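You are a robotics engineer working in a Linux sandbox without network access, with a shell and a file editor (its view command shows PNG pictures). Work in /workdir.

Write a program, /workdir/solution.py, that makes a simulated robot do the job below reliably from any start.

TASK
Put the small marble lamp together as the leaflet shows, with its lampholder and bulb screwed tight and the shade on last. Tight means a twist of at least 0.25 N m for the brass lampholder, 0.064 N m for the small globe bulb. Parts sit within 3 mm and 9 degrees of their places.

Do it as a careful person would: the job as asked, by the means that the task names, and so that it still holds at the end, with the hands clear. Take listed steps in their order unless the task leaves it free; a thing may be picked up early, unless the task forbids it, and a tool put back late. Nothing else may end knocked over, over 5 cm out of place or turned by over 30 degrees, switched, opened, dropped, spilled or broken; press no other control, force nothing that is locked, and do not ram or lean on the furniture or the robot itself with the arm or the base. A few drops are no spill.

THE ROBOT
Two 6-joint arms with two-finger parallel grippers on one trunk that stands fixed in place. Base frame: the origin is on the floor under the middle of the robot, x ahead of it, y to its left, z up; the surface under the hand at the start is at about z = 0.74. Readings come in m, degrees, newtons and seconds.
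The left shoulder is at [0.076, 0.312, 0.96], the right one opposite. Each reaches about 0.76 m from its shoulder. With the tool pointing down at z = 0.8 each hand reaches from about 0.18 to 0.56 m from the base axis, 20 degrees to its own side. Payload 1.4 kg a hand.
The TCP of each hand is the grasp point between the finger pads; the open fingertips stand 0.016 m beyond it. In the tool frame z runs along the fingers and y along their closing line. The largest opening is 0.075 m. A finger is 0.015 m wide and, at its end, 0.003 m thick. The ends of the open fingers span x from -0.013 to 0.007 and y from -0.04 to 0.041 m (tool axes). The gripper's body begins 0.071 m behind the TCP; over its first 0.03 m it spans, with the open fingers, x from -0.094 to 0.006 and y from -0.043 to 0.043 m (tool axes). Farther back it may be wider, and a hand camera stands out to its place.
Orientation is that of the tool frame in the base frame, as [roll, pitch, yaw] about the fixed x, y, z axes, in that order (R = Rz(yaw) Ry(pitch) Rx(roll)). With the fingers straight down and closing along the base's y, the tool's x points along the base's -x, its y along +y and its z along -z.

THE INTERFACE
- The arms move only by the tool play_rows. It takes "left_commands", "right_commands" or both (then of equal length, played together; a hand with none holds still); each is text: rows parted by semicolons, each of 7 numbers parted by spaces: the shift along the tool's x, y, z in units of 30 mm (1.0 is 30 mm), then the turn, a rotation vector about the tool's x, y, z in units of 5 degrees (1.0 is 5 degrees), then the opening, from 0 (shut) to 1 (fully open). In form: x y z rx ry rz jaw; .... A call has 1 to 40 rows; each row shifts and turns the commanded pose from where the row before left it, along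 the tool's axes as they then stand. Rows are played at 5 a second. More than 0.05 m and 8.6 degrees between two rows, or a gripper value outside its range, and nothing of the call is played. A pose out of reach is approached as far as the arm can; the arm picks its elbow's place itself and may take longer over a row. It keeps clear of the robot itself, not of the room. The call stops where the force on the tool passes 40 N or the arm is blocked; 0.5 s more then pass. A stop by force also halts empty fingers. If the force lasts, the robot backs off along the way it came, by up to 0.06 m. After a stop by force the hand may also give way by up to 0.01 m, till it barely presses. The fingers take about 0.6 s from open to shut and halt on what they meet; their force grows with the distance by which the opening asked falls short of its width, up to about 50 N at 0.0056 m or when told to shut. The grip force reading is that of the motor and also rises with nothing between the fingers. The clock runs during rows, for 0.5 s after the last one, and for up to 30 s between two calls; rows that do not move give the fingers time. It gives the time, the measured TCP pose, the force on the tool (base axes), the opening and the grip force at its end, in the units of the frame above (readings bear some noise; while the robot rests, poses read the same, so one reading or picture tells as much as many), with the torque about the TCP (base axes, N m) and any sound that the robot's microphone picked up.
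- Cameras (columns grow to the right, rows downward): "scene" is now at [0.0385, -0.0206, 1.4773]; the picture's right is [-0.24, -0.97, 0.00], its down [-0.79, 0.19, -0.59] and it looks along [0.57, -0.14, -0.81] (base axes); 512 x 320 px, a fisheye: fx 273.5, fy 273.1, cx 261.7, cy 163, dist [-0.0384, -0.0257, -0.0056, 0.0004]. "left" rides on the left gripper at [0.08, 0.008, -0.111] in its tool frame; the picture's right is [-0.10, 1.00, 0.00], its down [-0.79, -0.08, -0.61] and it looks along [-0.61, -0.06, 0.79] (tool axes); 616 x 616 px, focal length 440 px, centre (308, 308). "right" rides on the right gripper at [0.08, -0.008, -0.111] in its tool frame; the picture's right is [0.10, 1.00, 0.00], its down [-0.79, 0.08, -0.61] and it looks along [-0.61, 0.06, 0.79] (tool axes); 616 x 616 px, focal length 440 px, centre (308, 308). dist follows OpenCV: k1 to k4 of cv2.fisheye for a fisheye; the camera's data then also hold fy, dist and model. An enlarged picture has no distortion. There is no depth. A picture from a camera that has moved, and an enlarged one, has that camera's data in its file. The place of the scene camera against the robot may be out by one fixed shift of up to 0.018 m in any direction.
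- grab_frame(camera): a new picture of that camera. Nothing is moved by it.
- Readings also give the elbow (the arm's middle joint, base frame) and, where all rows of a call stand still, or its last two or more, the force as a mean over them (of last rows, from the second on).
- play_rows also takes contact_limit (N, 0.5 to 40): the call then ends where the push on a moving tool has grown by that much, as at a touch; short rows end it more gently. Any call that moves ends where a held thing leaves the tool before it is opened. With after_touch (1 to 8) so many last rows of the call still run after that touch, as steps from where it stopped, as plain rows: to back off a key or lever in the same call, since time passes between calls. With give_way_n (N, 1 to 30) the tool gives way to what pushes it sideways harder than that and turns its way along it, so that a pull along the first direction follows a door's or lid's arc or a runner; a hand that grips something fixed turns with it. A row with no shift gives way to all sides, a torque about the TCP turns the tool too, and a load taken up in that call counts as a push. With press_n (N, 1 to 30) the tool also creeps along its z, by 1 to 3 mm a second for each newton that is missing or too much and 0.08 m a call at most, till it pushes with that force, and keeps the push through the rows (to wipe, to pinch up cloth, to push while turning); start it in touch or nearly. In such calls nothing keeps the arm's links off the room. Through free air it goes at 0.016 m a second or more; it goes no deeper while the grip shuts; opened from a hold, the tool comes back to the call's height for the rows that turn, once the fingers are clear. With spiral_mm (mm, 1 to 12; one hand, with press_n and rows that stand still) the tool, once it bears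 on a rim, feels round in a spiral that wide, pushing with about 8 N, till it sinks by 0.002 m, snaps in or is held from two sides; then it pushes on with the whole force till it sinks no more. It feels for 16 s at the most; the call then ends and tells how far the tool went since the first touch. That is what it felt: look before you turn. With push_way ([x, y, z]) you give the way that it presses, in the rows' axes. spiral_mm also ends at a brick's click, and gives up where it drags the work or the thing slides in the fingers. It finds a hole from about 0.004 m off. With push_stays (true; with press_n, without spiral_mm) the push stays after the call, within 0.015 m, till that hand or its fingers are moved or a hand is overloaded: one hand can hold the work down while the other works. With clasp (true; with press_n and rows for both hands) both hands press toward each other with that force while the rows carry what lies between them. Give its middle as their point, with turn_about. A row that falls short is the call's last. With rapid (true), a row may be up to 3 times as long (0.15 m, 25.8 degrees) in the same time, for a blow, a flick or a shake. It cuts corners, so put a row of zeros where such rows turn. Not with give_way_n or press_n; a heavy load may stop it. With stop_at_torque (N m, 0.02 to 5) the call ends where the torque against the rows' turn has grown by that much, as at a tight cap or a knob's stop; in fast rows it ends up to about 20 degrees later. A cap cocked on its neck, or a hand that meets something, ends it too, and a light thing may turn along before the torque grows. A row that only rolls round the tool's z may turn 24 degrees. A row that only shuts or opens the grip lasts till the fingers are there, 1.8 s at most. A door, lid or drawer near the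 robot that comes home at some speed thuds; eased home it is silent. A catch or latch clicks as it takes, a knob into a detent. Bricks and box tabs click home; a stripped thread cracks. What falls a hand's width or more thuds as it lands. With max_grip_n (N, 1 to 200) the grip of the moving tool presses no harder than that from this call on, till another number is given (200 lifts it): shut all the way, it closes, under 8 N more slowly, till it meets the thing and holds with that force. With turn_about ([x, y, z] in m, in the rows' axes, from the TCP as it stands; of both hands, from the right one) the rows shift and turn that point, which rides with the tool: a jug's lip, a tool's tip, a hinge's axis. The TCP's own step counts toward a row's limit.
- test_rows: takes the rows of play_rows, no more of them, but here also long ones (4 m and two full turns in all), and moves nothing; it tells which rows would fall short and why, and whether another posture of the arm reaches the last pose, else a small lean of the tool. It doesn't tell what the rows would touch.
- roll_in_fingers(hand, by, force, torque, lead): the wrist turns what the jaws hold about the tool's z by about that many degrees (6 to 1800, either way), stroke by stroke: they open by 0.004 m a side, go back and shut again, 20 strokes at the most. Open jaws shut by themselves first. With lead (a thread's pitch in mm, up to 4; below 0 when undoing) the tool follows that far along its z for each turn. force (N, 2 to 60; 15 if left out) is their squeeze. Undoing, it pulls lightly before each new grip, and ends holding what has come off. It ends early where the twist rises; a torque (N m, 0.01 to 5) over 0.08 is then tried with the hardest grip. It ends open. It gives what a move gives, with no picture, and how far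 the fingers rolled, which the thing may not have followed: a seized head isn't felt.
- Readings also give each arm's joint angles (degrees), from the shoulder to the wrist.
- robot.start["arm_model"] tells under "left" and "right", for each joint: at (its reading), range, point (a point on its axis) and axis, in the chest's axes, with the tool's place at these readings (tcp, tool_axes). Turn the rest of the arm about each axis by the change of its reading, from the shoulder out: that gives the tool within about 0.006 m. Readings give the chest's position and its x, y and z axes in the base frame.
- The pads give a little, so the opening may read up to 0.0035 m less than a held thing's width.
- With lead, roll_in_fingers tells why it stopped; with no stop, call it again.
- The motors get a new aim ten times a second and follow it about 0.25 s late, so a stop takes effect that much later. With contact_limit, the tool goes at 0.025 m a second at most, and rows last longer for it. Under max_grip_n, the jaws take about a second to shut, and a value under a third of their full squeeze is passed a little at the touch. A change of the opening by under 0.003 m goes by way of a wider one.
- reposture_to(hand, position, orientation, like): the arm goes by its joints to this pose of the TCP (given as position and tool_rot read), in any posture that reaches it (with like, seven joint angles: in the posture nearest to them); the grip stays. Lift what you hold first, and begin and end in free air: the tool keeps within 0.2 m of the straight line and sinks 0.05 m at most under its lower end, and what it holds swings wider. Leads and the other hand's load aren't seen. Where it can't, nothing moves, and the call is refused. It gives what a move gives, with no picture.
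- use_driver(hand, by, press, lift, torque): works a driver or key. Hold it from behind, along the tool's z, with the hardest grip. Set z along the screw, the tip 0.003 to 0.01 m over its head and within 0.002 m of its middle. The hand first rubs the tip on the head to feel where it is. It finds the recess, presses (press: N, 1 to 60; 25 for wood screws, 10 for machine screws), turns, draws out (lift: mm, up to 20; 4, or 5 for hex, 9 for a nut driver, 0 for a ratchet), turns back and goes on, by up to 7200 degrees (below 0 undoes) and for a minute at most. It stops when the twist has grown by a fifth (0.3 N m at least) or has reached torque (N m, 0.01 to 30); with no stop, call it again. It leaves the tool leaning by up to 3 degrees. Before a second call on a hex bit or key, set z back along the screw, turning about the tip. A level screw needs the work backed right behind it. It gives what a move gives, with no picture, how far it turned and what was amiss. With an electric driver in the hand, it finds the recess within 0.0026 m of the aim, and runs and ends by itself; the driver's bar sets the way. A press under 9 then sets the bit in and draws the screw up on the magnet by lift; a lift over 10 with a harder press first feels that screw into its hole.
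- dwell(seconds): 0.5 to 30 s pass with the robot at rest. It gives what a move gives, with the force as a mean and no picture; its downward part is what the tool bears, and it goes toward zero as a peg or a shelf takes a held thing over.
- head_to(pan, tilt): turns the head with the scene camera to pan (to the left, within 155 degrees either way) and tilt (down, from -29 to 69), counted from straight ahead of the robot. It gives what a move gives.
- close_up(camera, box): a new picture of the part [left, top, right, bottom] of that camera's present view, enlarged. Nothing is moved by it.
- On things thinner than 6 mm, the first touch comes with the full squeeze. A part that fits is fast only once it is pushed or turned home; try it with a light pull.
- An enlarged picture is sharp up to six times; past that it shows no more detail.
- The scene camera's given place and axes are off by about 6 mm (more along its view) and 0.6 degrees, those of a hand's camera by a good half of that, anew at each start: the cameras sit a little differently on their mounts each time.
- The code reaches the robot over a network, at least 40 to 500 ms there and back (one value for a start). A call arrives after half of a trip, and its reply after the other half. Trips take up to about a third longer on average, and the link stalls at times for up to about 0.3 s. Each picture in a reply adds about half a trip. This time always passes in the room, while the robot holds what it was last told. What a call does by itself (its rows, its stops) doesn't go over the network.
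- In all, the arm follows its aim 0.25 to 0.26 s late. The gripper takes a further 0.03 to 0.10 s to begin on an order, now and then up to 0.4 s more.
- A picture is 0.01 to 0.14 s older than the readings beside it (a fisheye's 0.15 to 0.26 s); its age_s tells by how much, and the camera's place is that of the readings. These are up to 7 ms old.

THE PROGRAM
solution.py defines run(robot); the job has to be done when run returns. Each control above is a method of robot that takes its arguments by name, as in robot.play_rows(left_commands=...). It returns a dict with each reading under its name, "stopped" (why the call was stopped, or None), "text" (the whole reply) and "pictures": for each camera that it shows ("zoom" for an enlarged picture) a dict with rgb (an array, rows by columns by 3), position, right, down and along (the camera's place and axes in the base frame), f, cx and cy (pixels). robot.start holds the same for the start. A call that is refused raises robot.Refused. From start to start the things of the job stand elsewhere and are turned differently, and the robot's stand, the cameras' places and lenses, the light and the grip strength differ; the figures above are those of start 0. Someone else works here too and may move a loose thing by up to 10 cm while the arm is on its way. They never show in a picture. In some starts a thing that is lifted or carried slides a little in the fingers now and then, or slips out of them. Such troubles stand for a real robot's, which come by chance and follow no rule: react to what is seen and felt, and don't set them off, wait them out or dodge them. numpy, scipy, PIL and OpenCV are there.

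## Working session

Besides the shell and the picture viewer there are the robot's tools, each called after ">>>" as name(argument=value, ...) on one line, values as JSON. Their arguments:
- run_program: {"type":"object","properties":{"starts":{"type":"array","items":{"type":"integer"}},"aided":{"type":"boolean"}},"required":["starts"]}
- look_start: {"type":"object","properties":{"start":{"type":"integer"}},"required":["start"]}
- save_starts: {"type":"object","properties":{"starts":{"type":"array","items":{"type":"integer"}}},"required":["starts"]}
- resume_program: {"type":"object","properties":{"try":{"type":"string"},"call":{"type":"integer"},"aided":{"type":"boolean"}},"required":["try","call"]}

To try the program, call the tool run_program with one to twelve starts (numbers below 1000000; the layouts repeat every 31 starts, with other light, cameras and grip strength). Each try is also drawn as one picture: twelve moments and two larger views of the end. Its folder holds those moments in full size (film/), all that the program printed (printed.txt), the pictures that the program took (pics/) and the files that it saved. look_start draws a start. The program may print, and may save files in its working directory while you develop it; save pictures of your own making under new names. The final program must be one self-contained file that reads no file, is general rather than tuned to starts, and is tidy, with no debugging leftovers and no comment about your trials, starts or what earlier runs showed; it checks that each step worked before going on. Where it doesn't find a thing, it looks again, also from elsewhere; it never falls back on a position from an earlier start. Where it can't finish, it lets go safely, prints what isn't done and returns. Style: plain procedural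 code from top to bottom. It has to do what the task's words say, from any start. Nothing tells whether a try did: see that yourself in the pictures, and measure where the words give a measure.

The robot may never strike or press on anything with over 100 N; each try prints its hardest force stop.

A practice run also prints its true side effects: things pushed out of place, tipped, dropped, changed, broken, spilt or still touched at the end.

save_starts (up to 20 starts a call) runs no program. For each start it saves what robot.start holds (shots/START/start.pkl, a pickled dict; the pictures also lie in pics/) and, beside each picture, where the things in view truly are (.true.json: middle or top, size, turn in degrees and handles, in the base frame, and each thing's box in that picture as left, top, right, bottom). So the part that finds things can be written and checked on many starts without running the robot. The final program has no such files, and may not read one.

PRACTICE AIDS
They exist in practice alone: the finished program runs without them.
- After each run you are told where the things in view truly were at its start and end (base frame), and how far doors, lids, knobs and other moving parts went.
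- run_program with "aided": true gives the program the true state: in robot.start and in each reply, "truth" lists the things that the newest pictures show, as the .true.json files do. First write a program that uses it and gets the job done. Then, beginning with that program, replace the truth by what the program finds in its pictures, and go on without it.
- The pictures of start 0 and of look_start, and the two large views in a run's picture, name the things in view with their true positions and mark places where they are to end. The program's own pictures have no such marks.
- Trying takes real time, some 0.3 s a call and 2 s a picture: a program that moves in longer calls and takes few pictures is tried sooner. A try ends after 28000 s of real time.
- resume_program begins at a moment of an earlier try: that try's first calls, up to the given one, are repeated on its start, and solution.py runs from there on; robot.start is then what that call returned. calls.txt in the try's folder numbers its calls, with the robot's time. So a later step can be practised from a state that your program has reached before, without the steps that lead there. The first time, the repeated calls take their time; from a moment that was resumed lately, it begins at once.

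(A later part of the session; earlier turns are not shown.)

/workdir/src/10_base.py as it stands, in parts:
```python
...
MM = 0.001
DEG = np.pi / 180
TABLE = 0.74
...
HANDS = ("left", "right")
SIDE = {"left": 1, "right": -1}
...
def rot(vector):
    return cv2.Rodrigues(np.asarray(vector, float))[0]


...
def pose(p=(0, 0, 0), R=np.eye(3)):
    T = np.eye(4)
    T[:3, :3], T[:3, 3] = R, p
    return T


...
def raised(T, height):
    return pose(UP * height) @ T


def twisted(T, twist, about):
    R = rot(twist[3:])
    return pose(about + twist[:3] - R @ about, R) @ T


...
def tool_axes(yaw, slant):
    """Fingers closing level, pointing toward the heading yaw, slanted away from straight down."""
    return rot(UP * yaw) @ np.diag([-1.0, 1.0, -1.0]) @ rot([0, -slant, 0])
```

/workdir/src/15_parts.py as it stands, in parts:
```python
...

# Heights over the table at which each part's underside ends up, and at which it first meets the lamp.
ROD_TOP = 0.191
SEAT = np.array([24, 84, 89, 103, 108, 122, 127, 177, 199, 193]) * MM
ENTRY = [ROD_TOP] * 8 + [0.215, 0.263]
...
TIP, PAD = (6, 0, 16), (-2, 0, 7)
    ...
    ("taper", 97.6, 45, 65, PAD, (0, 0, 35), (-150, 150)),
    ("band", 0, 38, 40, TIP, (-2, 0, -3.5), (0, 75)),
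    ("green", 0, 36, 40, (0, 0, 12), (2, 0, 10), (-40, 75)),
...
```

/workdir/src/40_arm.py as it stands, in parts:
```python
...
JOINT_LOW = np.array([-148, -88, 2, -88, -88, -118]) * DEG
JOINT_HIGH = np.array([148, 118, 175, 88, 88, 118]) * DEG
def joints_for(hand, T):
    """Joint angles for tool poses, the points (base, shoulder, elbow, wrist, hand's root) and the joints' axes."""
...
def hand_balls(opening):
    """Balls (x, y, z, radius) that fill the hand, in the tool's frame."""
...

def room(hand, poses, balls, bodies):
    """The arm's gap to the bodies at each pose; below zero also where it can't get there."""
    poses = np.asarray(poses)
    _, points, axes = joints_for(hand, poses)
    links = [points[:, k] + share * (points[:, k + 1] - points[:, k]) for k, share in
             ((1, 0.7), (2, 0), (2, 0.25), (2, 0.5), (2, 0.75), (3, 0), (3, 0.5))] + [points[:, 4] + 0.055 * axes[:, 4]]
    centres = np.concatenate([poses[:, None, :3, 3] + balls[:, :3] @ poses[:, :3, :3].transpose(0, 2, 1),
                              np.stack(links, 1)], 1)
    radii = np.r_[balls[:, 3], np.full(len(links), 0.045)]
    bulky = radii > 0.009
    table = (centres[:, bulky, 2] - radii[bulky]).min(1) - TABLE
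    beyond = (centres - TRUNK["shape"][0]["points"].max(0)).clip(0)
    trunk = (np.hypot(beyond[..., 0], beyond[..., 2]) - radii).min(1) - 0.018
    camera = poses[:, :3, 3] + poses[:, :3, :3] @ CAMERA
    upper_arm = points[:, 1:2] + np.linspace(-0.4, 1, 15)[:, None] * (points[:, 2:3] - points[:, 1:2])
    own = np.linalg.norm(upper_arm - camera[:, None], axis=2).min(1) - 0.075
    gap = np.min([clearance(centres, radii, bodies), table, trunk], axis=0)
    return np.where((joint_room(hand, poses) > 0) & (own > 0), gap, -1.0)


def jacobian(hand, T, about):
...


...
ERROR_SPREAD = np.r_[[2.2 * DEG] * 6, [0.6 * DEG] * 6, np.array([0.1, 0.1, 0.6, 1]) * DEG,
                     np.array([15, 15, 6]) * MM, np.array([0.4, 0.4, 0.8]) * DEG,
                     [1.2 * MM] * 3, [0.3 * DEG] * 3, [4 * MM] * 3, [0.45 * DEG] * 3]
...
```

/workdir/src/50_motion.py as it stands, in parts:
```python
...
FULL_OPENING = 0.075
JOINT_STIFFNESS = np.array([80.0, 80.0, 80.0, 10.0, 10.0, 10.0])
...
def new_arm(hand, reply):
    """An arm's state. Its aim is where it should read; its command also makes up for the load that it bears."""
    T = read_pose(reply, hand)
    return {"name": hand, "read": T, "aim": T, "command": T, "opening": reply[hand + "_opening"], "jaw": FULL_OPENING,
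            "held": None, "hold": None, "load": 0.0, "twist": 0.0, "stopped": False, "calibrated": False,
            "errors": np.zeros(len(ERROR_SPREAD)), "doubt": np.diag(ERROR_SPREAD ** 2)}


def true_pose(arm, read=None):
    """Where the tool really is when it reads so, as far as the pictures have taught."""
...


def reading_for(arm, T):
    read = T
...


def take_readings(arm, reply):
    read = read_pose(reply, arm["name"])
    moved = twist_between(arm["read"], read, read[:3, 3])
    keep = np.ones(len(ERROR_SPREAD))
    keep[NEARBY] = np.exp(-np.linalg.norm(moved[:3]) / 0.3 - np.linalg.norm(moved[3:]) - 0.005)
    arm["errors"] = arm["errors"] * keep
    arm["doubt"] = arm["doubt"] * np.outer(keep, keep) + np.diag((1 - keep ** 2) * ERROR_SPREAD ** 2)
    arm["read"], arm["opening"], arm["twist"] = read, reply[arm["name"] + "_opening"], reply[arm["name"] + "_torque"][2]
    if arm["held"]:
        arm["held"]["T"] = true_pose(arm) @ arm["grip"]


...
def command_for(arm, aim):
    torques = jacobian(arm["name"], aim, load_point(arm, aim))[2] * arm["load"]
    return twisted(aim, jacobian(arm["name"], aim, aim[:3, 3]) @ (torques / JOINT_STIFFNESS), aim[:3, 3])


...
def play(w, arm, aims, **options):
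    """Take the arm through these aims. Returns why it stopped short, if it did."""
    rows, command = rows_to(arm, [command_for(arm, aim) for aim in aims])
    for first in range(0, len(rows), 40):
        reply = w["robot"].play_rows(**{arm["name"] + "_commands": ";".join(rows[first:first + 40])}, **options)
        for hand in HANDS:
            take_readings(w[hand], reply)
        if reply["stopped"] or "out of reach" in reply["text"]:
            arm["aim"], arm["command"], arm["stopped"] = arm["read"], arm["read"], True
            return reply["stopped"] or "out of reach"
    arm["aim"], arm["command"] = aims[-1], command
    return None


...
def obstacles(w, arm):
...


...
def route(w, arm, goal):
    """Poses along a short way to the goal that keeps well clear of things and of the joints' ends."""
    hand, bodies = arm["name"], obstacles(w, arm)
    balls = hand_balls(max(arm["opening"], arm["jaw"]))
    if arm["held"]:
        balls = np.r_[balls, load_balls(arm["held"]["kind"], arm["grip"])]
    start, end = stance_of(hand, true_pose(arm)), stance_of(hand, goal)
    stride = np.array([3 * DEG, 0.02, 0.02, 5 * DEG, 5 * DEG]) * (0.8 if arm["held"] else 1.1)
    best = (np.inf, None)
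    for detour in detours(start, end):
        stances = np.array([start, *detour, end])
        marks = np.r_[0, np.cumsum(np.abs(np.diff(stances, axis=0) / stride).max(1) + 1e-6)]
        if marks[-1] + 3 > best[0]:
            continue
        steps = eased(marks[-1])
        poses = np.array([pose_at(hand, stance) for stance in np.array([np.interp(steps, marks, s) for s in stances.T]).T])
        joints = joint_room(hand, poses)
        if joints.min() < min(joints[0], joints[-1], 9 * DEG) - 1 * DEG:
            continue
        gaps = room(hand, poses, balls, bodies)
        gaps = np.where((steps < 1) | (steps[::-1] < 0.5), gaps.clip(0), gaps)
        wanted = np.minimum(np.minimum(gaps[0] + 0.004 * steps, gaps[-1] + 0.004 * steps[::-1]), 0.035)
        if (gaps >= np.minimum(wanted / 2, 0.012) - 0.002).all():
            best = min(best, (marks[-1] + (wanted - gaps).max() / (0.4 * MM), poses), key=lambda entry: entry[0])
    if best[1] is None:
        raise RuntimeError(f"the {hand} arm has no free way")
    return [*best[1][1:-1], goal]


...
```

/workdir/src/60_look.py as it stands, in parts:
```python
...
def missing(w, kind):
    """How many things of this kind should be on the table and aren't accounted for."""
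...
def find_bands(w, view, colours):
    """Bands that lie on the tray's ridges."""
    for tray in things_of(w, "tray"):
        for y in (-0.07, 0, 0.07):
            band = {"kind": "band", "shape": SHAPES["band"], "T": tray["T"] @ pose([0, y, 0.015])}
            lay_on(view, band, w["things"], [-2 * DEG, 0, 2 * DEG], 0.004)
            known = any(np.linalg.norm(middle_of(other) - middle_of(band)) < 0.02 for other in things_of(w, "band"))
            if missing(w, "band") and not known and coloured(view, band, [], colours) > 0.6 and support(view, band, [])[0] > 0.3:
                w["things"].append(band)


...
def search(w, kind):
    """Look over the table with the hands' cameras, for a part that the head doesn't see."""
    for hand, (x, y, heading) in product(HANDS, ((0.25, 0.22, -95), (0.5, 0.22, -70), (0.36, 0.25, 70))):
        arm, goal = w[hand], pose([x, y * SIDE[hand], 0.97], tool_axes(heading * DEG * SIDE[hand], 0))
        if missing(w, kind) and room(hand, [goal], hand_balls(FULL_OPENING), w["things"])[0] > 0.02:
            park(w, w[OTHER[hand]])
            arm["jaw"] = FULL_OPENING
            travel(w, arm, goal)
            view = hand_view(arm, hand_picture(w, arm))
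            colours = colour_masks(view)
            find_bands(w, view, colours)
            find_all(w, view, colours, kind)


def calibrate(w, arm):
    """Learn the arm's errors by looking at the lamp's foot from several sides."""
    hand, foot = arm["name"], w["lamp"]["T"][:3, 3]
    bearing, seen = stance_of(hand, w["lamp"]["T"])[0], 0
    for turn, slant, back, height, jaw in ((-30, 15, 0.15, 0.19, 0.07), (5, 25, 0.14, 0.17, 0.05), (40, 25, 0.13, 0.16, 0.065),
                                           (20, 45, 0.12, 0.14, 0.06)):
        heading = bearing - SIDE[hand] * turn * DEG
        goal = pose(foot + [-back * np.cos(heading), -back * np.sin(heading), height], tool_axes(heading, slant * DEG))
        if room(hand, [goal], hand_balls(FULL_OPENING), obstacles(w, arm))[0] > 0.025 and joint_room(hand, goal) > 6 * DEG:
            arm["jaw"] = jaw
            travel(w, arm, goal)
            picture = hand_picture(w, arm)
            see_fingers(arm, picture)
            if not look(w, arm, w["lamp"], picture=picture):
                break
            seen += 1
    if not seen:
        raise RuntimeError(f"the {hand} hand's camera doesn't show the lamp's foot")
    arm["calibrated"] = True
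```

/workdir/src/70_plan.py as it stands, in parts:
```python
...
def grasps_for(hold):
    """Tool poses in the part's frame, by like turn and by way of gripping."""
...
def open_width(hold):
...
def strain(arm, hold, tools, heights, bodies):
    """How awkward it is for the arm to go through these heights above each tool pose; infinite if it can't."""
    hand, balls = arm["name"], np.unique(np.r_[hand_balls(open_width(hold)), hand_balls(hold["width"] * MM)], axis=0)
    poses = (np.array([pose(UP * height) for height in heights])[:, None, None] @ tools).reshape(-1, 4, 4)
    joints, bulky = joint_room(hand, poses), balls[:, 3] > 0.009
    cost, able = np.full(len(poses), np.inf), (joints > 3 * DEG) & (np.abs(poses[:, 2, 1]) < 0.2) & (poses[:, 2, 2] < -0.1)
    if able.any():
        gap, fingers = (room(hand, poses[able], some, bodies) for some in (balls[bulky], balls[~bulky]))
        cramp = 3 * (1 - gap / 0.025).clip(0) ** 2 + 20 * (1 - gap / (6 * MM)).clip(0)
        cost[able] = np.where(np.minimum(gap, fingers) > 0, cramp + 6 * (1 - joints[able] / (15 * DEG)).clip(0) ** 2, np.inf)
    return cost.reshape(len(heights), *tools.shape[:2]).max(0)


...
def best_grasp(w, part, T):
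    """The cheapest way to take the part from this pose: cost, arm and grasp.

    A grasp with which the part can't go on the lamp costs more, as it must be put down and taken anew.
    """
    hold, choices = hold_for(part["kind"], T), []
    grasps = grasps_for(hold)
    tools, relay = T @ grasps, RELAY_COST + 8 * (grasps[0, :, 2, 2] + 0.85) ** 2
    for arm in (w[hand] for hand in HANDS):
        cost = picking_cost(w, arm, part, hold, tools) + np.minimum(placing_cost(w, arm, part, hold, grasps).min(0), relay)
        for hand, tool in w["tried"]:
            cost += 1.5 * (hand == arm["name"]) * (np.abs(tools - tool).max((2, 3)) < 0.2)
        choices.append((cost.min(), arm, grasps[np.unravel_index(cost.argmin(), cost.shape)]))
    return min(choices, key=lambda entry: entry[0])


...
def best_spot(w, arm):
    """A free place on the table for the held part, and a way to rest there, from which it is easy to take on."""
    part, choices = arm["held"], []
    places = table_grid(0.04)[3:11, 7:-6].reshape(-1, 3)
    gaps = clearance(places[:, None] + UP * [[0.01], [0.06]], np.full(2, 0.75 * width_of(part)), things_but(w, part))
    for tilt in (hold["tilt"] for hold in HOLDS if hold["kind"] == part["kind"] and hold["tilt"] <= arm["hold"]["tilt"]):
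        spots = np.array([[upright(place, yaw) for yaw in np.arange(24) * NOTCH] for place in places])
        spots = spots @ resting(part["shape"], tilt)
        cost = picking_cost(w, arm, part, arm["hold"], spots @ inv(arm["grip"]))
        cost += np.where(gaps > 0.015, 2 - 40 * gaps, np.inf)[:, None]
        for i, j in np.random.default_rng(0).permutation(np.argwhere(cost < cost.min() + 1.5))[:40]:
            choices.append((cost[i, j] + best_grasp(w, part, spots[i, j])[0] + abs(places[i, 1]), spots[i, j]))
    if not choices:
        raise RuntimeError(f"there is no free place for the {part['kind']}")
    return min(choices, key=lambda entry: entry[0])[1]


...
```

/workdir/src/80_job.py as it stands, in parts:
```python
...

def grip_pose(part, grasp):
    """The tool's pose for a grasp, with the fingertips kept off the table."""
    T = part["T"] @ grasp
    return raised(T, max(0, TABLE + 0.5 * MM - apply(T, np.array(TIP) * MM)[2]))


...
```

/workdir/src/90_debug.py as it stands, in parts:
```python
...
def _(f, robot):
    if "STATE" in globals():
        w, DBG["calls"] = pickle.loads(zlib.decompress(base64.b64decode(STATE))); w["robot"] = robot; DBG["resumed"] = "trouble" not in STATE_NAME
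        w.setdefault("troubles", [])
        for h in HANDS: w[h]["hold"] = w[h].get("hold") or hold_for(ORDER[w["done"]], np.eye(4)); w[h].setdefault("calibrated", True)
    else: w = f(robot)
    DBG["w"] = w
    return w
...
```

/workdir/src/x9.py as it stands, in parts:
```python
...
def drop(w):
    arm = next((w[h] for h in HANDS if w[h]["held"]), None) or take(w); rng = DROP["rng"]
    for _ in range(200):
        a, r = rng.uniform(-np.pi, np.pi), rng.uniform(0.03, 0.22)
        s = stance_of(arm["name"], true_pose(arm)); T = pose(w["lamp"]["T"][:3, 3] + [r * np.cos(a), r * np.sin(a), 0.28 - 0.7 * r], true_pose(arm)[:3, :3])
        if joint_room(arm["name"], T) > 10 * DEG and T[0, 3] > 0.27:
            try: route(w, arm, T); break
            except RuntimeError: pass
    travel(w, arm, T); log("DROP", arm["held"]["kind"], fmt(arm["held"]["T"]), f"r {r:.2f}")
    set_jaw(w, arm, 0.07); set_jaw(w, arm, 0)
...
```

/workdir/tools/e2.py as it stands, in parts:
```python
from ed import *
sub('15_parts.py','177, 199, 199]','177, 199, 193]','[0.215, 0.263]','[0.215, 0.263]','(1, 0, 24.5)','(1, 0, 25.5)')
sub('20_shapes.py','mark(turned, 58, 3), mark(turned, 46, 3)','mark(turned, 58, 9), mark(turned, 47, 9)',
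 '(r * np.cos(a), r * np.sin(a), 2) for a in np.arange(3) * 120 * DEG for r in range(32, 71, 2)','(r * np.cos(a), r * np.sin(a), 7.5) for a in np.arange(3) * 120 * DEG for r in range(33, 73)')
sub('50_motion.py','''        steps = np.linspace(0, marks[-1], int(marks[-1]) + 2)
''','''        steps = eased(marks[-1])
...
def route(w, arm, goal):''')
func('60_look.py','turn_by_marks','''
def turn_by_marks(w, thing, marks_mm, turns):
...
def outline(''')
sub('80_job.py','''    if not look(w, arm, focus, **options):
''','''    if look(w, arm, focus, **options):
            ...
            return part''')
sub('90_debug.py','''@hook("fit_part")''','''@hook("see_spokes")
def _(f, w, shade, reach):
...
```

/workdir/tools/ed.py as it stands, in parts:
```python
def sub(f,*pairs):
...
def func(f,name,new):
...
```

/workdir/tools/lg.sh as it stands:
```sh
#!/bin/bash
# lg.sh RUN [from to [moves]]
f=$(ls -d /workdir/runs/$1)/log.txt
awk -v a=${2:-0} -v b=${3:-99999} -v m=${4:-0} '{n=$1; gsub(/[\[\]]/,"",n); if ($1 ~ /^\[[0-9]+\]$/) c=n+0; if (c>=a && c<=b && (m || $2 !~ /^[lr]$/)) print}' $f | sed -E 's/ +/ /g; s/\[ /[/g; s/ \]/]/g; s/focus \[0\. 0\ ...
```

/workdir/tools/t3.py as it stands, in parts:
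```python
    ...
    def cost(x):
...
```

```bash
cd /workdir && tools/lg.sh 037_start9 285 325 1 | cut -c1-260
```

```text
[289] spokes 57.0 -> 57.0 TRUE yaw -151.0 tilt 0 z [0.74 0.83] diff [-8.6 -2. 0.]
[289] survey [1.8 0.6 9.2 0.1 -0.1 -0.]
[289] leaflet [759.2 33.6 740.] yaw -7.9 lean 0.0 0.69 
[289] foot [445.7 -31.6 740.] yaw -0.1 lean 0.0 0.49 
[289] shade [579.4 -356. 740.] yaw 57.0 lean 0.0 0.75 TRUE yaw -151.0 tilt 0 z [0.74 0.83] diff [-8.6 -2. 0.]
[289] tray [532.5 244.4 740.] yaw 0.1 lean 0.0 0.49 
[289] band [531.9 174. 755.] yaw 1.1 lean 0.0 0.00 TRUE yaw -90.0 tilt 0 z [0.755 0.76] diff [-8.1 -1. 0.5]
[289] band [532. 244. 755.] yaw 2.4 lean 0.0 0.00 TRUE yaw -90.0 tilt 0 z [0.755 0.76] diff [-8. -1. 0.5]
[289] band [531.7 314.1 755.] yaw 0.8 lean 0.0 0.00 TRUE yaw -90.0 tilt 0 z [0.755 0.76] diff [-8.3 -0.9 0.5]
[289] ring [390.7 -392.4 740.] yaw 0.0 lean 0.0 0.62 
[289] flared [333.1 32.6 740.] yaw 5.5 lean 0.0 0.61 TRUE yaw 6.0 tilt 0 z [0.74 0.79] diff [-8.9 -1.4 -0.]
[289] green [386. 401.4 740.] yaw 15.1 lean 0.0 0.69 TRUE yaw -165.0 tilt 0 z [0.74 0.754] diff [-9. -0.6 0.]
[289] green [446.2 264.6 740.] yaw 16.5 lean 0.0 0.64 TRUE yaw -163.0 tilt 0 z [0.74 0.754] diff [-8.8 -1.4 0.]
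[289] holder [271.3 -159.5 740.] yaw -0.0 lean 0.0 0.85 TRUE yaw -55.0 tilt 0 z [0.74 0.778] diff [-9.7 -1.5 0.]
[289] taper [241. -287. 765.8] yaw 15.0 lean 97.6 0.68 TRUE yaw 15.0 tilt 98 z [0.732 0.792] diff [-10.3 -2.3 -0.2]
[290] r t570 n29 true [276.3 -277.4 832.9] yaw 14.8 lag [-0.2 0.2 -0.2 0.1 -0.2 -0.1] F [-0.2 -0.2 -0.2] T [0.04 -0.05 -0.03] Tz 0.02 o 66.4 g 0.0 
[291] look right taper True [taper 0.99/111] tool [0.6 0.2 0. -0.1 0.1 -0.] focus [-0.4 -0.2 -0. -0.] TRUE yaw 15.0 tilt 98 z [0.732 0.792] diff [-10.7 -2.5 -0.2]
[292] r t571 n1 true [276.9 -278.2 819.3] yaw 14.7 lag [0.7 -0.4 1. 0. -0.1 -0.3] F [0.5 -0.4 0.6] T [0.05 0. -0.09] Tz -0.01 o 66.4 g 0.1 
[293] r t572 n1 true [275.4 -277.1 807.9] yaw 15.0 lag [-0.3 0.5 1.6 0.1 -0.2 -0.2] F [0.1 0.1 0.6] T [0.02 -0.06 -0.03] Tz 0.01 o 66.4 g 0.1 
[294] r t572 n1 true [276.1 -277.2 794.9] yaw 15.1 lag [-0. 0.8 0.6 0.1 -0.2 -0.1] F [-0. 0.3 0.3] T [-0.02 -0.04 0.01] Tz -0.01 o 66.4 g 0.0 
[295] r t573 n1 true [276. -277.3 782.9] yaw 15.1 lag [-0.1 1. 0.6 0.1 -0.1 0.] F [-0.1 0.6 0.3] T [-0.05 -0.05 0.05] Tz 0.03 o 66.4 g 0.1 
[296] r t574 n1 true [275.7 -277.3 770.9] yaw 15.1 lag [-0.4 1.3 0.6 0.1 -0. 0.1] F [-0.2 0.8 0.2] T [-0.07 -0.04 0.08] Tz 0.03 o 66.4 g 0.1 
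[297] look right taper True [taper 0.98/148] tool [-0.2 0. -0.2 -0. 0. -0.] focus [0.4 0.1 0. -0.1] TRUE yaw 15.0 tilt 98 z [0.732 0.792] diff [-10.3 -2.5 -0.2]
[298] r t575 n1 true [276.5 -278.1 768.3] yaw 14.8 lag [-0.4 0.8 0.8 0.1 0.1 0.1] F [-0. 0.5 0.3] T [-0.03 -0.02 0.04] Tz 0.02 o 66.4 g 0.0 
[299] r t577 n2 true [276.5 -278. 768.3] yaw 14.8 lag [-0.4 0.9 0.8 0. 0.1 0.1] F [-0.1 0.6 0.3] T [-0.06 -0.03 0.07] Tz -0.02 o 44.7 g 45.3 {max_grip_n: 50}
[300] r t578 n3 true [276.5 -278.6 805.1] yaw 14.7 lag [-0.7 -0.6 -2.4 -0.1 0.3 -0.1] F [-0.5 -0.5 -1.1] T [0.02 0.06 -0.04] Tz -0.03 o 44.7 g 44.9 
[301] !! play_rows None right hand out of reach approached as far as the arm can: row 27 row 27: joint 4 at its end 1 is at the shoulder; short by 0.004 m and 4.0 degrees
[301] r t585 n32 true [302.3 -130.2 899.] yaw 2.4 lag [0. 0. 0. 0. 0. 0.] F [-0. -0. 2.7] T [0. 0. -0.] Tz -0.01 o 44.7 g 45.2 
[301] NO DROP the right arm stopped: out of reach
[302] !! play_rows None right hand out of reach approached as far as the arm can: row 1 row 1: joint 4 at its end 1 is at the shoulder; short by 0.009 m and 1.0 degrees
[302] r t586 n52 true [301.5 -130.2 899.1] yaw 2.4 lag [0. 0. 0. 0. 0. 0.] F [-0. -0. 2.7] T [0. 0. -0.] Tz 0.01 o 44.7 g 45.0 
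[302] Traceback most recent call last:
 File "solution.py" line 1815 in run
 try: dropw
 ~~~~^^^
 File "solution.py" line 1804 in drop
 travelw arm T; log"DROP" arm["held"]["kind"] fmtarm["held"]["T"] f"r {r:.2f}"
 ~~~~~~^^^^^^^^^^^
 File "solution.py" line 960 in travel
 movew arm aims + aims[-1:]
 ~~~~^^^^^^^^^^^^^^^^^^^^^^^^^^
 File "solution.py" line 808 in move
 raise RuntimeErrorf"the {arm[name]} arm stopped: {stop}"
RuntimeError: the right arm stopped: out of reach

During handling of the above exception another exception occurred:

Traceback most recent call last:
 File "solution.py" line 1816 in run
 except RuntimeError as e: log"NO DROP" e; back_offw; surveyw; empty_handsw; continue
 ~~~~~~~~^^^
 File "solution.py" line 1614 in back_off
 parkw w[hand]
 ~~~~^^^^^^^^^^^^
 File "solution.py" line 967 in park
 travelw arm goal
 ~~~~~~^^^^^^^^^^^^^^
 File "solution.py" line 960 in travel
 movew arm aims + aims[-1:]
 ~~~~^^^^^^^^^^^^^^^^^^^^^^^^^^
 File "solution.py" line 808 in move
 raise RuntimeErrorf"the {arm[name]} arm stopped: {stop}"
RuntimeError: the right arm stopped: out of reach
```

```bash
cd /workdir && ls runs/037_start9 | grep -v jpg | head -30; grep -n -A0 "^30[0-2]" runs/037_start9/calls.txt | cut -c1-1500; python3 - <<'E'
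import pickle
s=pickle.load(open('/workdir/shots/0/start.pkl','rb'))
for h in ('left','right'):
    m=s['arm_model'][h]
    print({k:(v if k!='joints' else [j['range'] for j in v]) for k,v in m.items()} if isinstance(m,dict) else m)
E
```

```text
calls.txt
film
film.png
log.txt
pics
printed.txt
solution.py
state_127_8.pkl
state_136_trouble.pkl
state_146_8.pkl
state_155_trouble.pkl
state_174_8.pkl
state_182_trouble.pkl
state_218_0.pkl
state_58_7.pkl
300:300 578.0 s play_rows
301:301 584.7 s play_rows
302:302 585.7 s play_rows
{'at': [-37.76, 3.92, 0.0, 103.77, 71.79, 90.62, -37.57], 'range': [[-148.0, 173.0], [-88.0, 118.0], [0.0, 0.0], [2.0, 175.0], [-88.0, 88.0], [2.0, 178.0], [-118.0, 118.0]], 'point': [[0.06, 0.3, -0.0409], [0.0758, 0.3122, 0.0], [0.0758, 0.3122, 0.0], [0.0901, 0.3233, 0.2634], [0.289, 0.4774, 0.2461], [0.3208, 0.502, 0.1724], [0.2896, 0.4783, 0.1368]], 'axis': [[0.0, 0.0, -1.0], [-0.6124, 0.7905, 0.0], [0.0, 0.0, 0.0], [-0.6124, 0.7905, 0.0], [-0.6124, 0.7905, 0.0], [0.7905, 0.6124, 0.0089], [-0.0004, -0.014, 0.9999]], 'slides': [False, False, False, False, False, False, False], 'tcp': [0.2456, 0.48, 0.0058], 'tool_axes': [[-1.0, -0.0034, -0.0005], [-0.0034, 0.9999, 0.014], [0.0004, 0.014, -0.9999]]}
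{'at': [-28.48, 4.78, 0.0, 102.52, 72.27, 90.56, -28.43], 'range': [[-148.0, 173.0], [-88.0, 118.0], [0.0, 0.0], [2.0, 175.0], [-88.0, 88.0], [2.0, 178.0], [-118.0, 118.0]], 'point': [[0.06, -0.3, -0.0409], [0.0776, -0.3095, 0.0], [0.0776, -0.3095, 0.0], [0.0969, -0.32, 0.2631], [0.3182, -0.44, 0.2475], [0.3534, -0.4592, 0.1738], [0.3188, -0.4408, 0.1382]], 'axis': [[0.0, 0.0, 1.0], [0.4768, 0.879, 0.0], [0.0, 0.0, 0.0], [0.4768, 0.879, 0.0], [0.4768, 0.879, 0.0], [-0.879, 0.4768, -0.0075], [0.0019, -0.0122, -0.9999]], 'slides': [False, False, False, False, False, False, False], 'tcp': [0.275, -0.4423, 0.0071], 'tool_axes': [[-1.0, 0.0008, -0.0019], [0.0008, 0.9999, -0.0122], [0.0019, -0.0122, -0.9999]]}
```

```bash
cd /workdir && for d in runs/0{2,3}[0-9]_*; do case $d in *037*) continue;; esac; [ -f $d/log.txt ] && grep -H -E "MOVED|between the fingers|left the|slid" $d/log.txt | cut -c6-190; done | awk '{k=$1 $4 $5 $6; if (k!=p) print; p=k}' | head -70
```

```text
026_start9/log.txt:[494]    ** MOVED marble lamp foot [0.448, -0.029, 0.835] -100.0 0
026_start9/log.txt:[498]    ** MOVED marble lamp foot [0.446, -0.025, 0.835] -109.0 0
026_start9/log.txt:[506]    ** MOVED marble lamp foot [0.441, -0.02, 0.835] -131.0 0
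030_start4/log.txt:[404] TROUBLE the holder isn't between the fingers ['assemble', 'fit_part', 'screw_in', 'grip_anew', 'close_on', 'check_hold']
031_start0/log.txt:[43]    !! play_rows stopped in row 15 (left hand): the held thing left the tool; the commanded pose is now the measured one heard: thud | stopped in row 15 (left han
031_start0/log.txt:[43] TROUBLE the left arm stopped: stopped in row 15 (left hand): the held thing left the tool; the commanded pose is now the measured one ['assemble', 'fit_part', 'l
031_start0/log.txt:[48]    ** MOVED tall marble taper [0.62, 0.01, 0.762] -125.0 98
031_start10/log.txt:[59]    ** MOVED tall marble taper [0.357, 0.117, 0.77] 150.0 0
031_start11/log.txt:[395]    !! play_rows stopped in row 11 (right hand): the held thing left the tool; the commanded pose is now the measured one heard: thud | stopped in row 11 (right
031_start11/log.txt:[395] TROUBLE the right arm stopped: stopped in row 11 (right hand): the held thing left the tool; the commanded pose is now the measured one ['assemble', 'fit_part'
031_start11/log.txt:[400]    ** MOVED brass lampholder [0.17, -0.417, 0.019] -48.0 180
031_start14/log.txt:[204]    ** MOVED green marble block [0.331, 0.177, 0.747] 101.0 0
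031_start14/log.txt:[351]    !! play_rows stopped in row 1 (right hand): the held thing left the tool; the commanded pose is now the measured one stopped in row 1 (right hand): the held
031_start14/log.txt:[351] TROUBLE the right arm stopped: stopped in row 1 (right hand): the held thing left the tool; the commanded pose is now the measured one ['assemble', 'fit_part',
031_start14/log.txt:[358]    ** MOVED brass lampholder [0.197, -0.195, 0.759] 138.0 0
031_start2/log.txt:[209]    ** MOVED green marble block [0.294, 0.201, 0.747] -79.0 0
031_start5/log.txt:[298] TROUBLE the band doesn't go down ['assemble', 'fit_part', 'slide_on']
031_start6/log.txt:[178] TROUBLE the band doesn't go down ['assemble', 'fit_part', 'slide_on']
031_start7/log.txt:[355] TROUBLE the holder doesn't go down ['assemble', 'fit_part', 'slide_on']
031_start7/log.txt:[399] TROUBLE the holder doesn't go down ['assemble', 'fit_part', 'slide_on']
031_start7/log.txt:[786] TROUBLE the shade doesn't go down ['assemble', 'fit_part', 'slide_on']
033_start0/log.txt:[90]    !! play_rows stopped in row 1 (left hand): the held thing left the tool; the commanded pose is now the measured one stopped in row 1 (left hand): the held thi
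033_start0/log.txt:[90] TROUBLE the left arm stopped: stopped in row 1 (left hand): the held thing left the tool; the commanded pose is now the measured one ['assemble', 'fit_part', 'li
033_start0/log.txt:[159]    ** MOVED green marble block [0.346, 0.265, 0.747] -156.0 0
033_start3/log.txt:[176]    !! play_rows stopped in row 13 (left hand): the held thing left the tool; the commanded pose is now the measured one heard: thud | stopped in row 13 (left ha
033_start3/log.txt:[176] TROUBLE the left arm stopped: stopped in row 13 (left hand): the held thing left the tool; the commanded pose is now the measured one ['assemble', 'fit_part', '
033_start3/log.txt:[181]    ** MOVED brass band [0.419, 0.145, 0.742] 38.0 0
033_start3/log.txt:[328]    ** MOVED flared marble block [0.294, -0.026, 0.765] 38.0 0
036_start14/log.txt:[361]    ** MOVED brass lampholder [0.27, 0.075, 0.759] 39.0 0
```

```bash
cd /workdir && cp -r src src_037 && cd tools && cat > e.py <<'E'
from ed import *
func('40_arm.py','joint_room','''
def joint_room(arm, T):
    """How far the nearest joint reads from its end, or the elbow from being stretched out."""
    angles = joints_for(arm["name"], T)[0] + arm["misread"]
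    return np.minimum(np.minimum(angles - JOINT_LOW, JOINT_HIGH - angles).min(-1), (angles[..., 2] - 24 * DEG) / 2)


def within_range(hand, T):
    """The pose, turned on its spot as far as it takes to keep the joints off their ends."""
    for _ in range(4):
        angles, _, axes = joints_for(hand, T)
        T = pose(T[:3, 3], rot((angles.clip(JOINT_LOW + DEG, JOINT_HIGH - DEG) - angles) @ axes) @ T[:3, :3])
    return T
''')
sub('40_arm.py','def room(hand, poses, balls, bodies):','def room(arm, poses, balls, bodies):',
 '    _, points, axes = joints_for(hand, poses)\n    links = [points[:, k] +','    _, points, axes = joints_for(arm["name"], poses)\n    links = [points[:, k] +',
 '(joint_room(hand, poses) > 0) & (own > 0)','own > 0',
 '"""The arm\'s gap to the bodies at each pose; below zero also where it can\'t get there."""','"""The arm\'s gap to the bodies at each pose; below zero also where its camera would meet its upper arm."""')
sub('50_motion.py','"errors": np.zeros(len(ERROR_SPREAD)), "doubt": np.diag(ERROR_SPREAD ** 2)}','"errors": np.zeros(len(ERROR_SPREAD)), "doubt": np.diag(ERROR_SPREAD ** 2), "misread": np.zeros(6)}',
 '''    if arm["held"]:
        arm["held"]["T"] = true_pose(arm) @ arm["grip"]
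''','''    arm["misread"] = joints_for(arm["name"], read)[0] - joints_for(arm["name"], true_pose(arm))[0]
    if arm["held"]:
        arm["held"]["T"] = true_pose(arm) @ arm["grip"]
''',
 '''    return twisted(aim, jacobian(arm["name"], aim, aim[:3, 3]) @ (torques / JOINT_STIFFNESS), aim[:3, 3])''',
 '''    give = jacobian(arm["name"], aim, aim[:3, 3]) @ (torques / JOINT_STIFFNESS)
    return within_range(arm["name"], twisted(aim, give, aim[:3, 3]))''',
 'arm["aim"], arm["command"], arm["stopped"] = arm["read"], arm["read"], True','arm["aim"], arm["command"], arm["stopped"] = arm["read"], command_for(arm, arm["read"]), True',
 'joints = joint_room(hand, poses)','joints = joint_room(arm, poses)','gaps = room(hand, poses, balls, bodies)','gaps = room(arm, poses, balls, bodies)')
sub('60_look.py','if missing(w, kind) and room(hand, [goal], hand_balls(FULL_OPENING), w["things"])[0] > 0.02:','if missing(w, kind) and room(arm, [goal], hand_balls(FULL_OPENING), w["things"])[0] > 0.02:',
 'if room(hand, [goal], hand_balls(FULL_OPENING), obstacles(w, arm))[0] > 0.025 and joint_room(hand, goal) > 6 * DEG:','if room(arm, [goal], hand_balls(FULL_OPENING), obstacles(w, arm))[0] > 0.025 and joint_room(arm, goal) > 6 * DEG:')
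sub('70_plan.py','''    hand, balls = arm["name"], np.unique(np.r_[hand_balls(open_width(hold)), hand_balls(hold["width"] * MM)], axis=0)''','''    balls = np.unique(np.r_[hand_balls(open_width(hold)), hand_balls(hold["width"] * MM)], axis=0)''',
 'joint_room(hand, poses)','joint_room(arm, poses)','room(hand, poses[able]','room(arm, poses[able]')
sub('90_debug.py','w[h].setdefault("calibrated", True)','w[h].setdefault("calibrated", True); w[h].setdefault("misread", np.zeros(6))')
sub('x9.py','joint_room(arm["name"], T)','joint_room(arm, T)')
E
python3 e.py && cat > t17.py <<'E'
exec(open('off.py').read())
for f in sorted(glob.glob('/workdir/runs/03[13]_*/state_*_[0678].pkl')):
    w=pickle.load(open(f,'rb'))[0]
    if not f.endswith('_7.pkl'): continue
    out=[]
    for h in HANDS:
        a=w[h]
        for T in (pose([0.42,0,0.95],tool_axes(-SIDE[h]*40*DEG,40*DEG)),pose([0.3,SIDE[h]*0.2,0.78],tool_axes(0,0)),true_pose(a)):
            out.append(((joints_for(h,reading_for(a,T))[0]-joints_for(h,T)[0])/DEG).round(0)[1:5].astype(int))
    print(f.split('/')[3],*out)
E
python3 t17.py
```

```text
031_start10 [-1  1  0  2] [-1  2 -1  1] [-1  2 -2  1] [-3  5 -3  1] [-3  4 -3  2] [ 0  0 -1  3]
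031_start11 [ 4 -5  5  0] [ 4 -6  7  2] [ 3 -1  4  4] [ 2 -3  0 -1] [ 1 -1  0  0] [ 1 -2 -1  0]
031_start11 [ 4 -5  5  0] [ 4 -6  7  2] [ 3 -1  4  4] [ 2 -2 -1 -1] [ 1 -1  0  0] [-1  1 -1  0]
031_start11 [ 4 -5  5  0] [ 4 -6  7  2] [ 3 -1  4  4] [ 2 -2 -1 -1] [ 1 -1  0  0] [-1  1 -1  0]
031_start11 [ 4 -5  5  0] [ 4 -6  7  2] [ 3 -1  4  4] [ 2 -2 -1 -1] [ 1 -1  0  0] [-1  1 -1  0]
031_start11 [ 4 -5  5  0] [ 4 -6  7  2] [ 3 -1  4  4] [ 2 -2 -1 -1] [ 1 -1  0  0] [-1  1 -1  0]
031_start11 [ 4 -5  5  0] [ 4 -6  7  2] [ 3 -1  4  4] [ 2 -2 -1 -1] [ 1 -1  0  0] [-1  1 -1  0]
031_start12 [ 3 -3  2 -1] [ 2 -2  2 -1] [-2  2  1  1] [-3  4 -2  0] [-2  3 -2 -1] [-3  4 -1  0]
031_start14 [ 1 -1 -1  0] [ 0  0 -1 -1] [-1  1 -1  0] [-1  1 -2 -1] [-1  1 -1 -1] [ 0  0 -1  0]
031_start14 [ 1 -1 -1  0] [ 0  0 -1 -1] [-1  1 -1  0] [-1  1 -2 -1] [ 0  1 -2 -1] [ 1 -1 -1 -1]
031_start14 [ 1 -1 -1  0] [ 0  0 -1 -1] [-1  1 -1  0] [-1  1 -2 -1] [ 0  1 -2 -1] [ 1 -1 -1 -1]
031_start14 [ 1 -1 -1  0] [ 0  0 -1 -1] [-1  1 -1  0] [-1  1 -2 -1] [ 0  1 -2 -1] [ 1 -1 -1 -1]
031_start14 [ 1 -1 -1  0] [ 0  0 -1 -1] [-1  1 -1  0] [-1  1 -2 -1] [ 0  1 -2 -1] [ 1 -1 -1 -1]
031_start14 [ 1 -1 -1  0] [ 0  0 -1 -1] [-1  1 -1  0] [-1  1 -2 -1] [ 0  1 -2 -1] [ 1 -1 -1 -1]
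031_start2 [ 0  0 -2  0] [-1  1 -3  0] [-1  0 -3  0] [ 0  0 -2  2] [ 1 -1 -1  1] [ 2 -2 -2  0]
031_start5 [ 2 -3  0  0] [ 2 -2  0  0] [ 0  0 -1  2] [ 0  0 -3  1] [ 0  0 -3  1] [ 0 -1 -2  1]
031_start6 [ 2 -2  1 -2] [ 3 -4  2  0] [ 2 -3  2 -2] [ 2 -3  0  2] [ 1 -2  0  1] [-1  1 -1  0]
031_start7 [ 4 -6  2  0] [ 3 -4  2 -1] [ 4 -6  2  0] [-1  1  0  3] [1 0 1 1] [ 5 -4  0  1]
031_start7 [ 4 -6  2  0] [ 3 -4  2 -1] [-2  2  1  1] [-1  1  0  3] [ 1 -1  1  1] [ 5 -4  0  1]
031_start7 [ 4 -6  2  0] [ 3 -4  2 -1] [-2  2  1  1] [-1  1  0  3] [ 1 -1  1  1] [ 5 -4  1  1]
031_start8 [ 2 -2  0 -2] [ 2 -2  1 -2] [ 2 -2  0 -2] [-3  4 -5  1] [-2  3 -5  2] [ 1 -1 -4  2]
033_start0 [ 1 -1  1  1] [0 0 1 0] [-2  2  1  1] [-1  1  0 -2] [ 0  1  0 -2] [ 0  1  1 -2]
033_start1 [ 0 -1 -3  1] [-1  1 -3 -1] [-4  3 -2  0] [-2  2 -2  1] [-1  2 -2  0] [-2  3 -2  1]
033_start11 [ 4 -4  5  0] [ 4 -6  7  2] [ 3 -2  4  4] [ 2 -2  0 -1] [ 1 -1  0  0] [ 1 -1 -1  0]
033_start14 [ 1 -1 -1  0] [ 0  0 -1  0] [-2  1 -1  0] [-1  1 -2 -1] [-1  1 -1 -1] [-1  1 -1  0]
033_start14 [ 1 -1 -1  0] [ 0  0 -1  0] [-2  1 -1  0] [-1  1 -2 -1] [ 0  1 -2 -1] [ 1 -1 -1 -1]
033_start14 [ 1 -1 -1  0] [ 0  0 -1  0] [-2  1 -1  0] [-1  1 -2 -1] [ 0  1 -2 -1] [ 1 -1 -1 -1]
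033_start14 [ 1 -1 -1  0] [ 0  0 -1  0] [-2  1 -1  0] [-1  1 -2 -1] [ 0  1 -2 -1] [ 1 -1 -1 -1]
033_start14 [ 1 -1 -1  0] [ 0  0 -1  0] [-2  1 -1  0] [-1  1 -2 -1] [ 0  1 -2 -1] [ 1 -1 -1 -1]
033_start14 [ 1 -1 -1  0] [ 0  0 -1  0] [-2  1 -1  0] [-1  1 -2 -1] [ 0  1 -2 -1] [ 1 -1 -1 -1]
033_start14 [ 1 -1 -1  0] [ 0  0 -1  0] [-2  1 -1  0] [-1  1 -2 -1] [ 0  1 -2 -1] [ 1 -1 -1 -1]
033_start14 [ 1 -1 -1  0] [ 0  0 -1  0] [-2  1 -1  0] [-1  1 -2 -1] [ 0  1 -2 -1] [ 1 -1 -1 -1]
033_start2 [ 0  0 -3  0] [ 0  1 -3  0] [ 0  0 -3  0] [ 0  0 -2  2] [ 1 -1 -1  1] [ 2 -1 -2  0]
033_start3 [ 3 -3  2 -1] [ 2 -3  2  0] [ 3 -5  3 -1] [ 5 -6  4  1] [ 5 -7  6  0] [ 2 -1  2 -2]
```

```bash
cd /workdir/tools && cat > e.py <<'E'
from ed import *
sub('50_motion.py','''    arm["misread"] = joints_for(arm["name"], read)[0] - joints_for(arm["name"], true_pose(arm))[0]
''','')
sub('60_look.py','''    arm["calibrated"] = True''','''    arm["calibrated"], arm["misread"] = True, joints_for(hand, arm["read"])[0] - joints_for(hand, true_pose(arm))[0]''')
# floor for bands
sub('15_parts.py','("band", 0, 38, 40, TIP, (-2, 0, -3.5), (0, 75)),','("band", 0, 38, 40, TIP, (-2, 0, 0.5), (0, 75)),',
 '''# Heights over the table at which each part's underside ends up, and at which it first meets the lamp.
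ROD_TOP = 0.191
''','''# Heights over the table: of the tray's ridges, the foot's plate and the rod's top; of each part's underside
# where it ends up, and where it first meets the lamp.
RIDGE, PLATE, ROD_TOP = 0.015, 0.024, 0.191
''')
sub('60_look.py','pose([0, y, 0.015])','pose([0, y, RIDGE])')
sub('70_plan.py','''    grasps = grasps_for(hold)
    tools, relay''','''    overhangs = part["kind"] == "band" and abs(T[2, 3] - TABLE - RIDGE) < 3 * MM
    grasps = raised(grasps_for(hold), -4 * MM * overhangs)
    tools, relay''',
 '''choices.append((cost[i, j] + best_grasp(w, part, spots[i, j])[0] + abs(places[i, 1]), spots[i, j]))''',
 '''choices.append((cost[i, j] + best_grasp(w, part, spots[i, j])[0] + abs(places[i, 1]) + tilt / 10, spots[i, j]))''')
func('80_job.py','grip_pose','')
s=open('/workdir/src/80_job.py').read().replace('grip_pose(part, grasp)','part["T"] @ grasp');open('/workdir/src/80_job.py','w').write(s)
E
python3 e.py; grep -n "DROP\|LOST" ../runs/037_*/log.txt | cut -c9-140; ls ../runs/037_*/state*trouble*; cat t14.py
```

```text
037_start13/log.txt:62:[49] DROP bulb [ 492.8 -218.   845.6] yaw -0.1 lean 1.0 r 0.18
037_start13/log.txt:208:[168] DROP flared [ 414.9 -123.4  900.7] yaw -4.5 lean 1.0 r 0.10
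037_start13/log.txt:321:[263] DROP green [433.4  12.1 962.3] yaw -2.1 lean 0.4 r 0.06
037_start13/log.txt:412:[337] DROP taper [395.5 -93.4 909.1] yaw 29.4 lean 0.2 r 0.08
037_start13/log.txt:489:[392] LOST taper
037_start13/log.txt:519:[416] DROP bulb [449.3  -3.4 948.4] yaw 30.0 lean 0.8 r 0.03
037_start13/log.txt:597:[486] LOST bulb
037_start15/log.txt:58:[46] DROP bulb [516.8 -83.4 861.1] yaw -0.1 lean 0.1 r 0.16
037_start15/log.txt:149:[117] DROP bulb [406.8  25.7 933.8] yaw 45.3 lean 0.7 r 0.05
037_start15/log.txt:232:[179] LOST bulb
037_start15/log.txt:261:[200] DROP green [307.9  28.1 946.5] yaw 20.4 lean 0.3 r 0.08
037_start15/log.txt:355:[279] DROP flared [331.8  93.8 892.3] yaw 18.0 lean 0.6 r 0.11
037_start15/log.txt:443:[350] DROP taper [393.8  35.9 914.3] yaw -41.0 lean 0.1 r 0.06
037_start15/log.txt:519:[403] LOST taper
037_start15/log.txt:546:[425] DROP holder [ 279.  -129.8  886.2] yaw -0.2 lean 0.2 r 0.14
037_start4/log.txt:55:[45] DROP flared [ 342.6 -234.7  866.5] yaw 21.2 lean 0.4 r 0.15
037_start4/log.txt:168:[129] DROP taper [412.8 -57.6 913.8] yaw -20.4 lean 0.5 r 0.07
037_start4/log.txt:242:[176] LOST taper
037_start4/log.txt:271:[197] DROP band [302.4 -16.2 942.8] yaw 0.5 lean 0.5 r 0.09
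037_start4/log.txt:369:[280] DROP flared [ 430.  -113.2  914.3] yaw -15.2 lean 0.0 r 0.08
037_start4/log.txt:484:[377] DROP holder [ 320.  -164.8  916.9] yaw -0.7 lean 0.6 r 0.08
037_start4/log.txt:790:[663] LOST holder
037_start9/log.txt:56:[44] DROP holder [553.4 -47.2 909.5] yaw -0.2 lean 0.5 r 0.11
037_start9/log.txt:146:[114] DROP bulb [448.5   2.3 953.6] yaw -0.3 lean 0.4 r 0.03
037_start9/log.txt:225:[182] LOST bulb
037_start9/log.txt:253:[204] DROP taper [359.5 -95.8 877.7] yaw -28.2 lean 0.1 r 0.12
037_start9/log.txt:368:[301] NO DROP the right arm stopped: out of reach
037_start9/log.txt:376:    travel(w, arm, T); log("DROP", arm["held"]["kind"], fmt(arm["held"]["T"]), f"r {r:.2f}")
037_start9/log.txt:389:    except RuntimeError as e: log("NO DROP", e); back_off(w); survey(w); empty_hands(w); continue
../runs/037_start13/state_355_trouble.pkl
../runs/037_start13/state_370_trouble.pkl
../runs/037_start13/state_392_trouble.pkl
../runs/037_start13/state_438_trouble.pkl
../runs/037_start13/state_457_trouble.pkl
../runs/037_start13/state_486_trouble.pkl
../runs/037_start13/state_83_trouble.pkl
../runs/037_start15/state_134_trouble.pkl
../runs/037_start15/state_149_trouble.pkl
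../runs/037_start15/state_179_trouble.pkl
../runs/037_start15/state_368_trouble.pkl
../runs/037_start15/state_384_trouble.pkl
../runs/037_start15/state_403_trouble.pkl
../runs/037_start4/state_146_trouble.pkl
../runs/037_start4/state_161_trouble.pkl
../runs/037_start4/state_176_trouble.pkl
../runs/037_start4/state_490_trouble.pkl
../runs/037_start4/state_617_trouble.pkl
../runs/037_start4/state_63_trouble.pkl
../runs/037_start4/state_663_trouble.pkl
../runs/037_start9/state_136_trouble.pkl
../runs/037_start9/state_155_trouble.pkl
../runs/037_start9/state_182_trouble.pkl
exec(open('off.py').read())
import time; ims=[]
def replay(run,k,w=None):
    fs=survey_pics(run)[k]; it=iter(fs+[fs[-1]]*3)
    class R:
        def close_up(s,**k): return {'pictures':{'zoom':loadpic(next(it))}}
        def grab_frame(s,**k): return {'pictures':{'scene':loadpic(next(it))}}
    if w is None:
        w=state(run,'*_0'); w.update(things=[],scene=np.eye(4),tried=[],lamp={'shape':SHAPES['foot']})
        for h in HANDS: w[h].update(calibrated=False,read=pose([0.17,0.56*SIDE[h],0.98],tool_axes(50*DEG*SIDE[h],20*DEG)))
    w['robot']=R(); w['troubles']=[]
    global table_view
    TV=globals().setdefault('TV0',table_view)
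    def table_view(w): w['tv']=TV(w); return w['tv']
    t=time.time();survey(w)
    print(run,f'{time.time()-t:.0f}s',len(w['things']),' '.join(f"{t['kind'][:3]}{t.get('likeness',0):.2f}" for t in w['things'] if t['kind']!='band'))
    return w
if __name__=='__main__' and len(sys.argv)>1:
    for d in sorted(glob.glob(f'../runs/{sys.argv[1]}_start*')):
        w=replay(os.path.basename(d),0); ims.append(cv2.resize(draw(w["tv"],w["things"]),None,fx=.4,fy=.4,interpolation=cv2.INTER_AREA))
    ims+=[ims[0]*0]*(-len(ims)%3); cv2.imwrite("../v/a.png",np.vstack([np.hstack(ims[i:i+3]) for i in range(0,len(ims),3)]))
```

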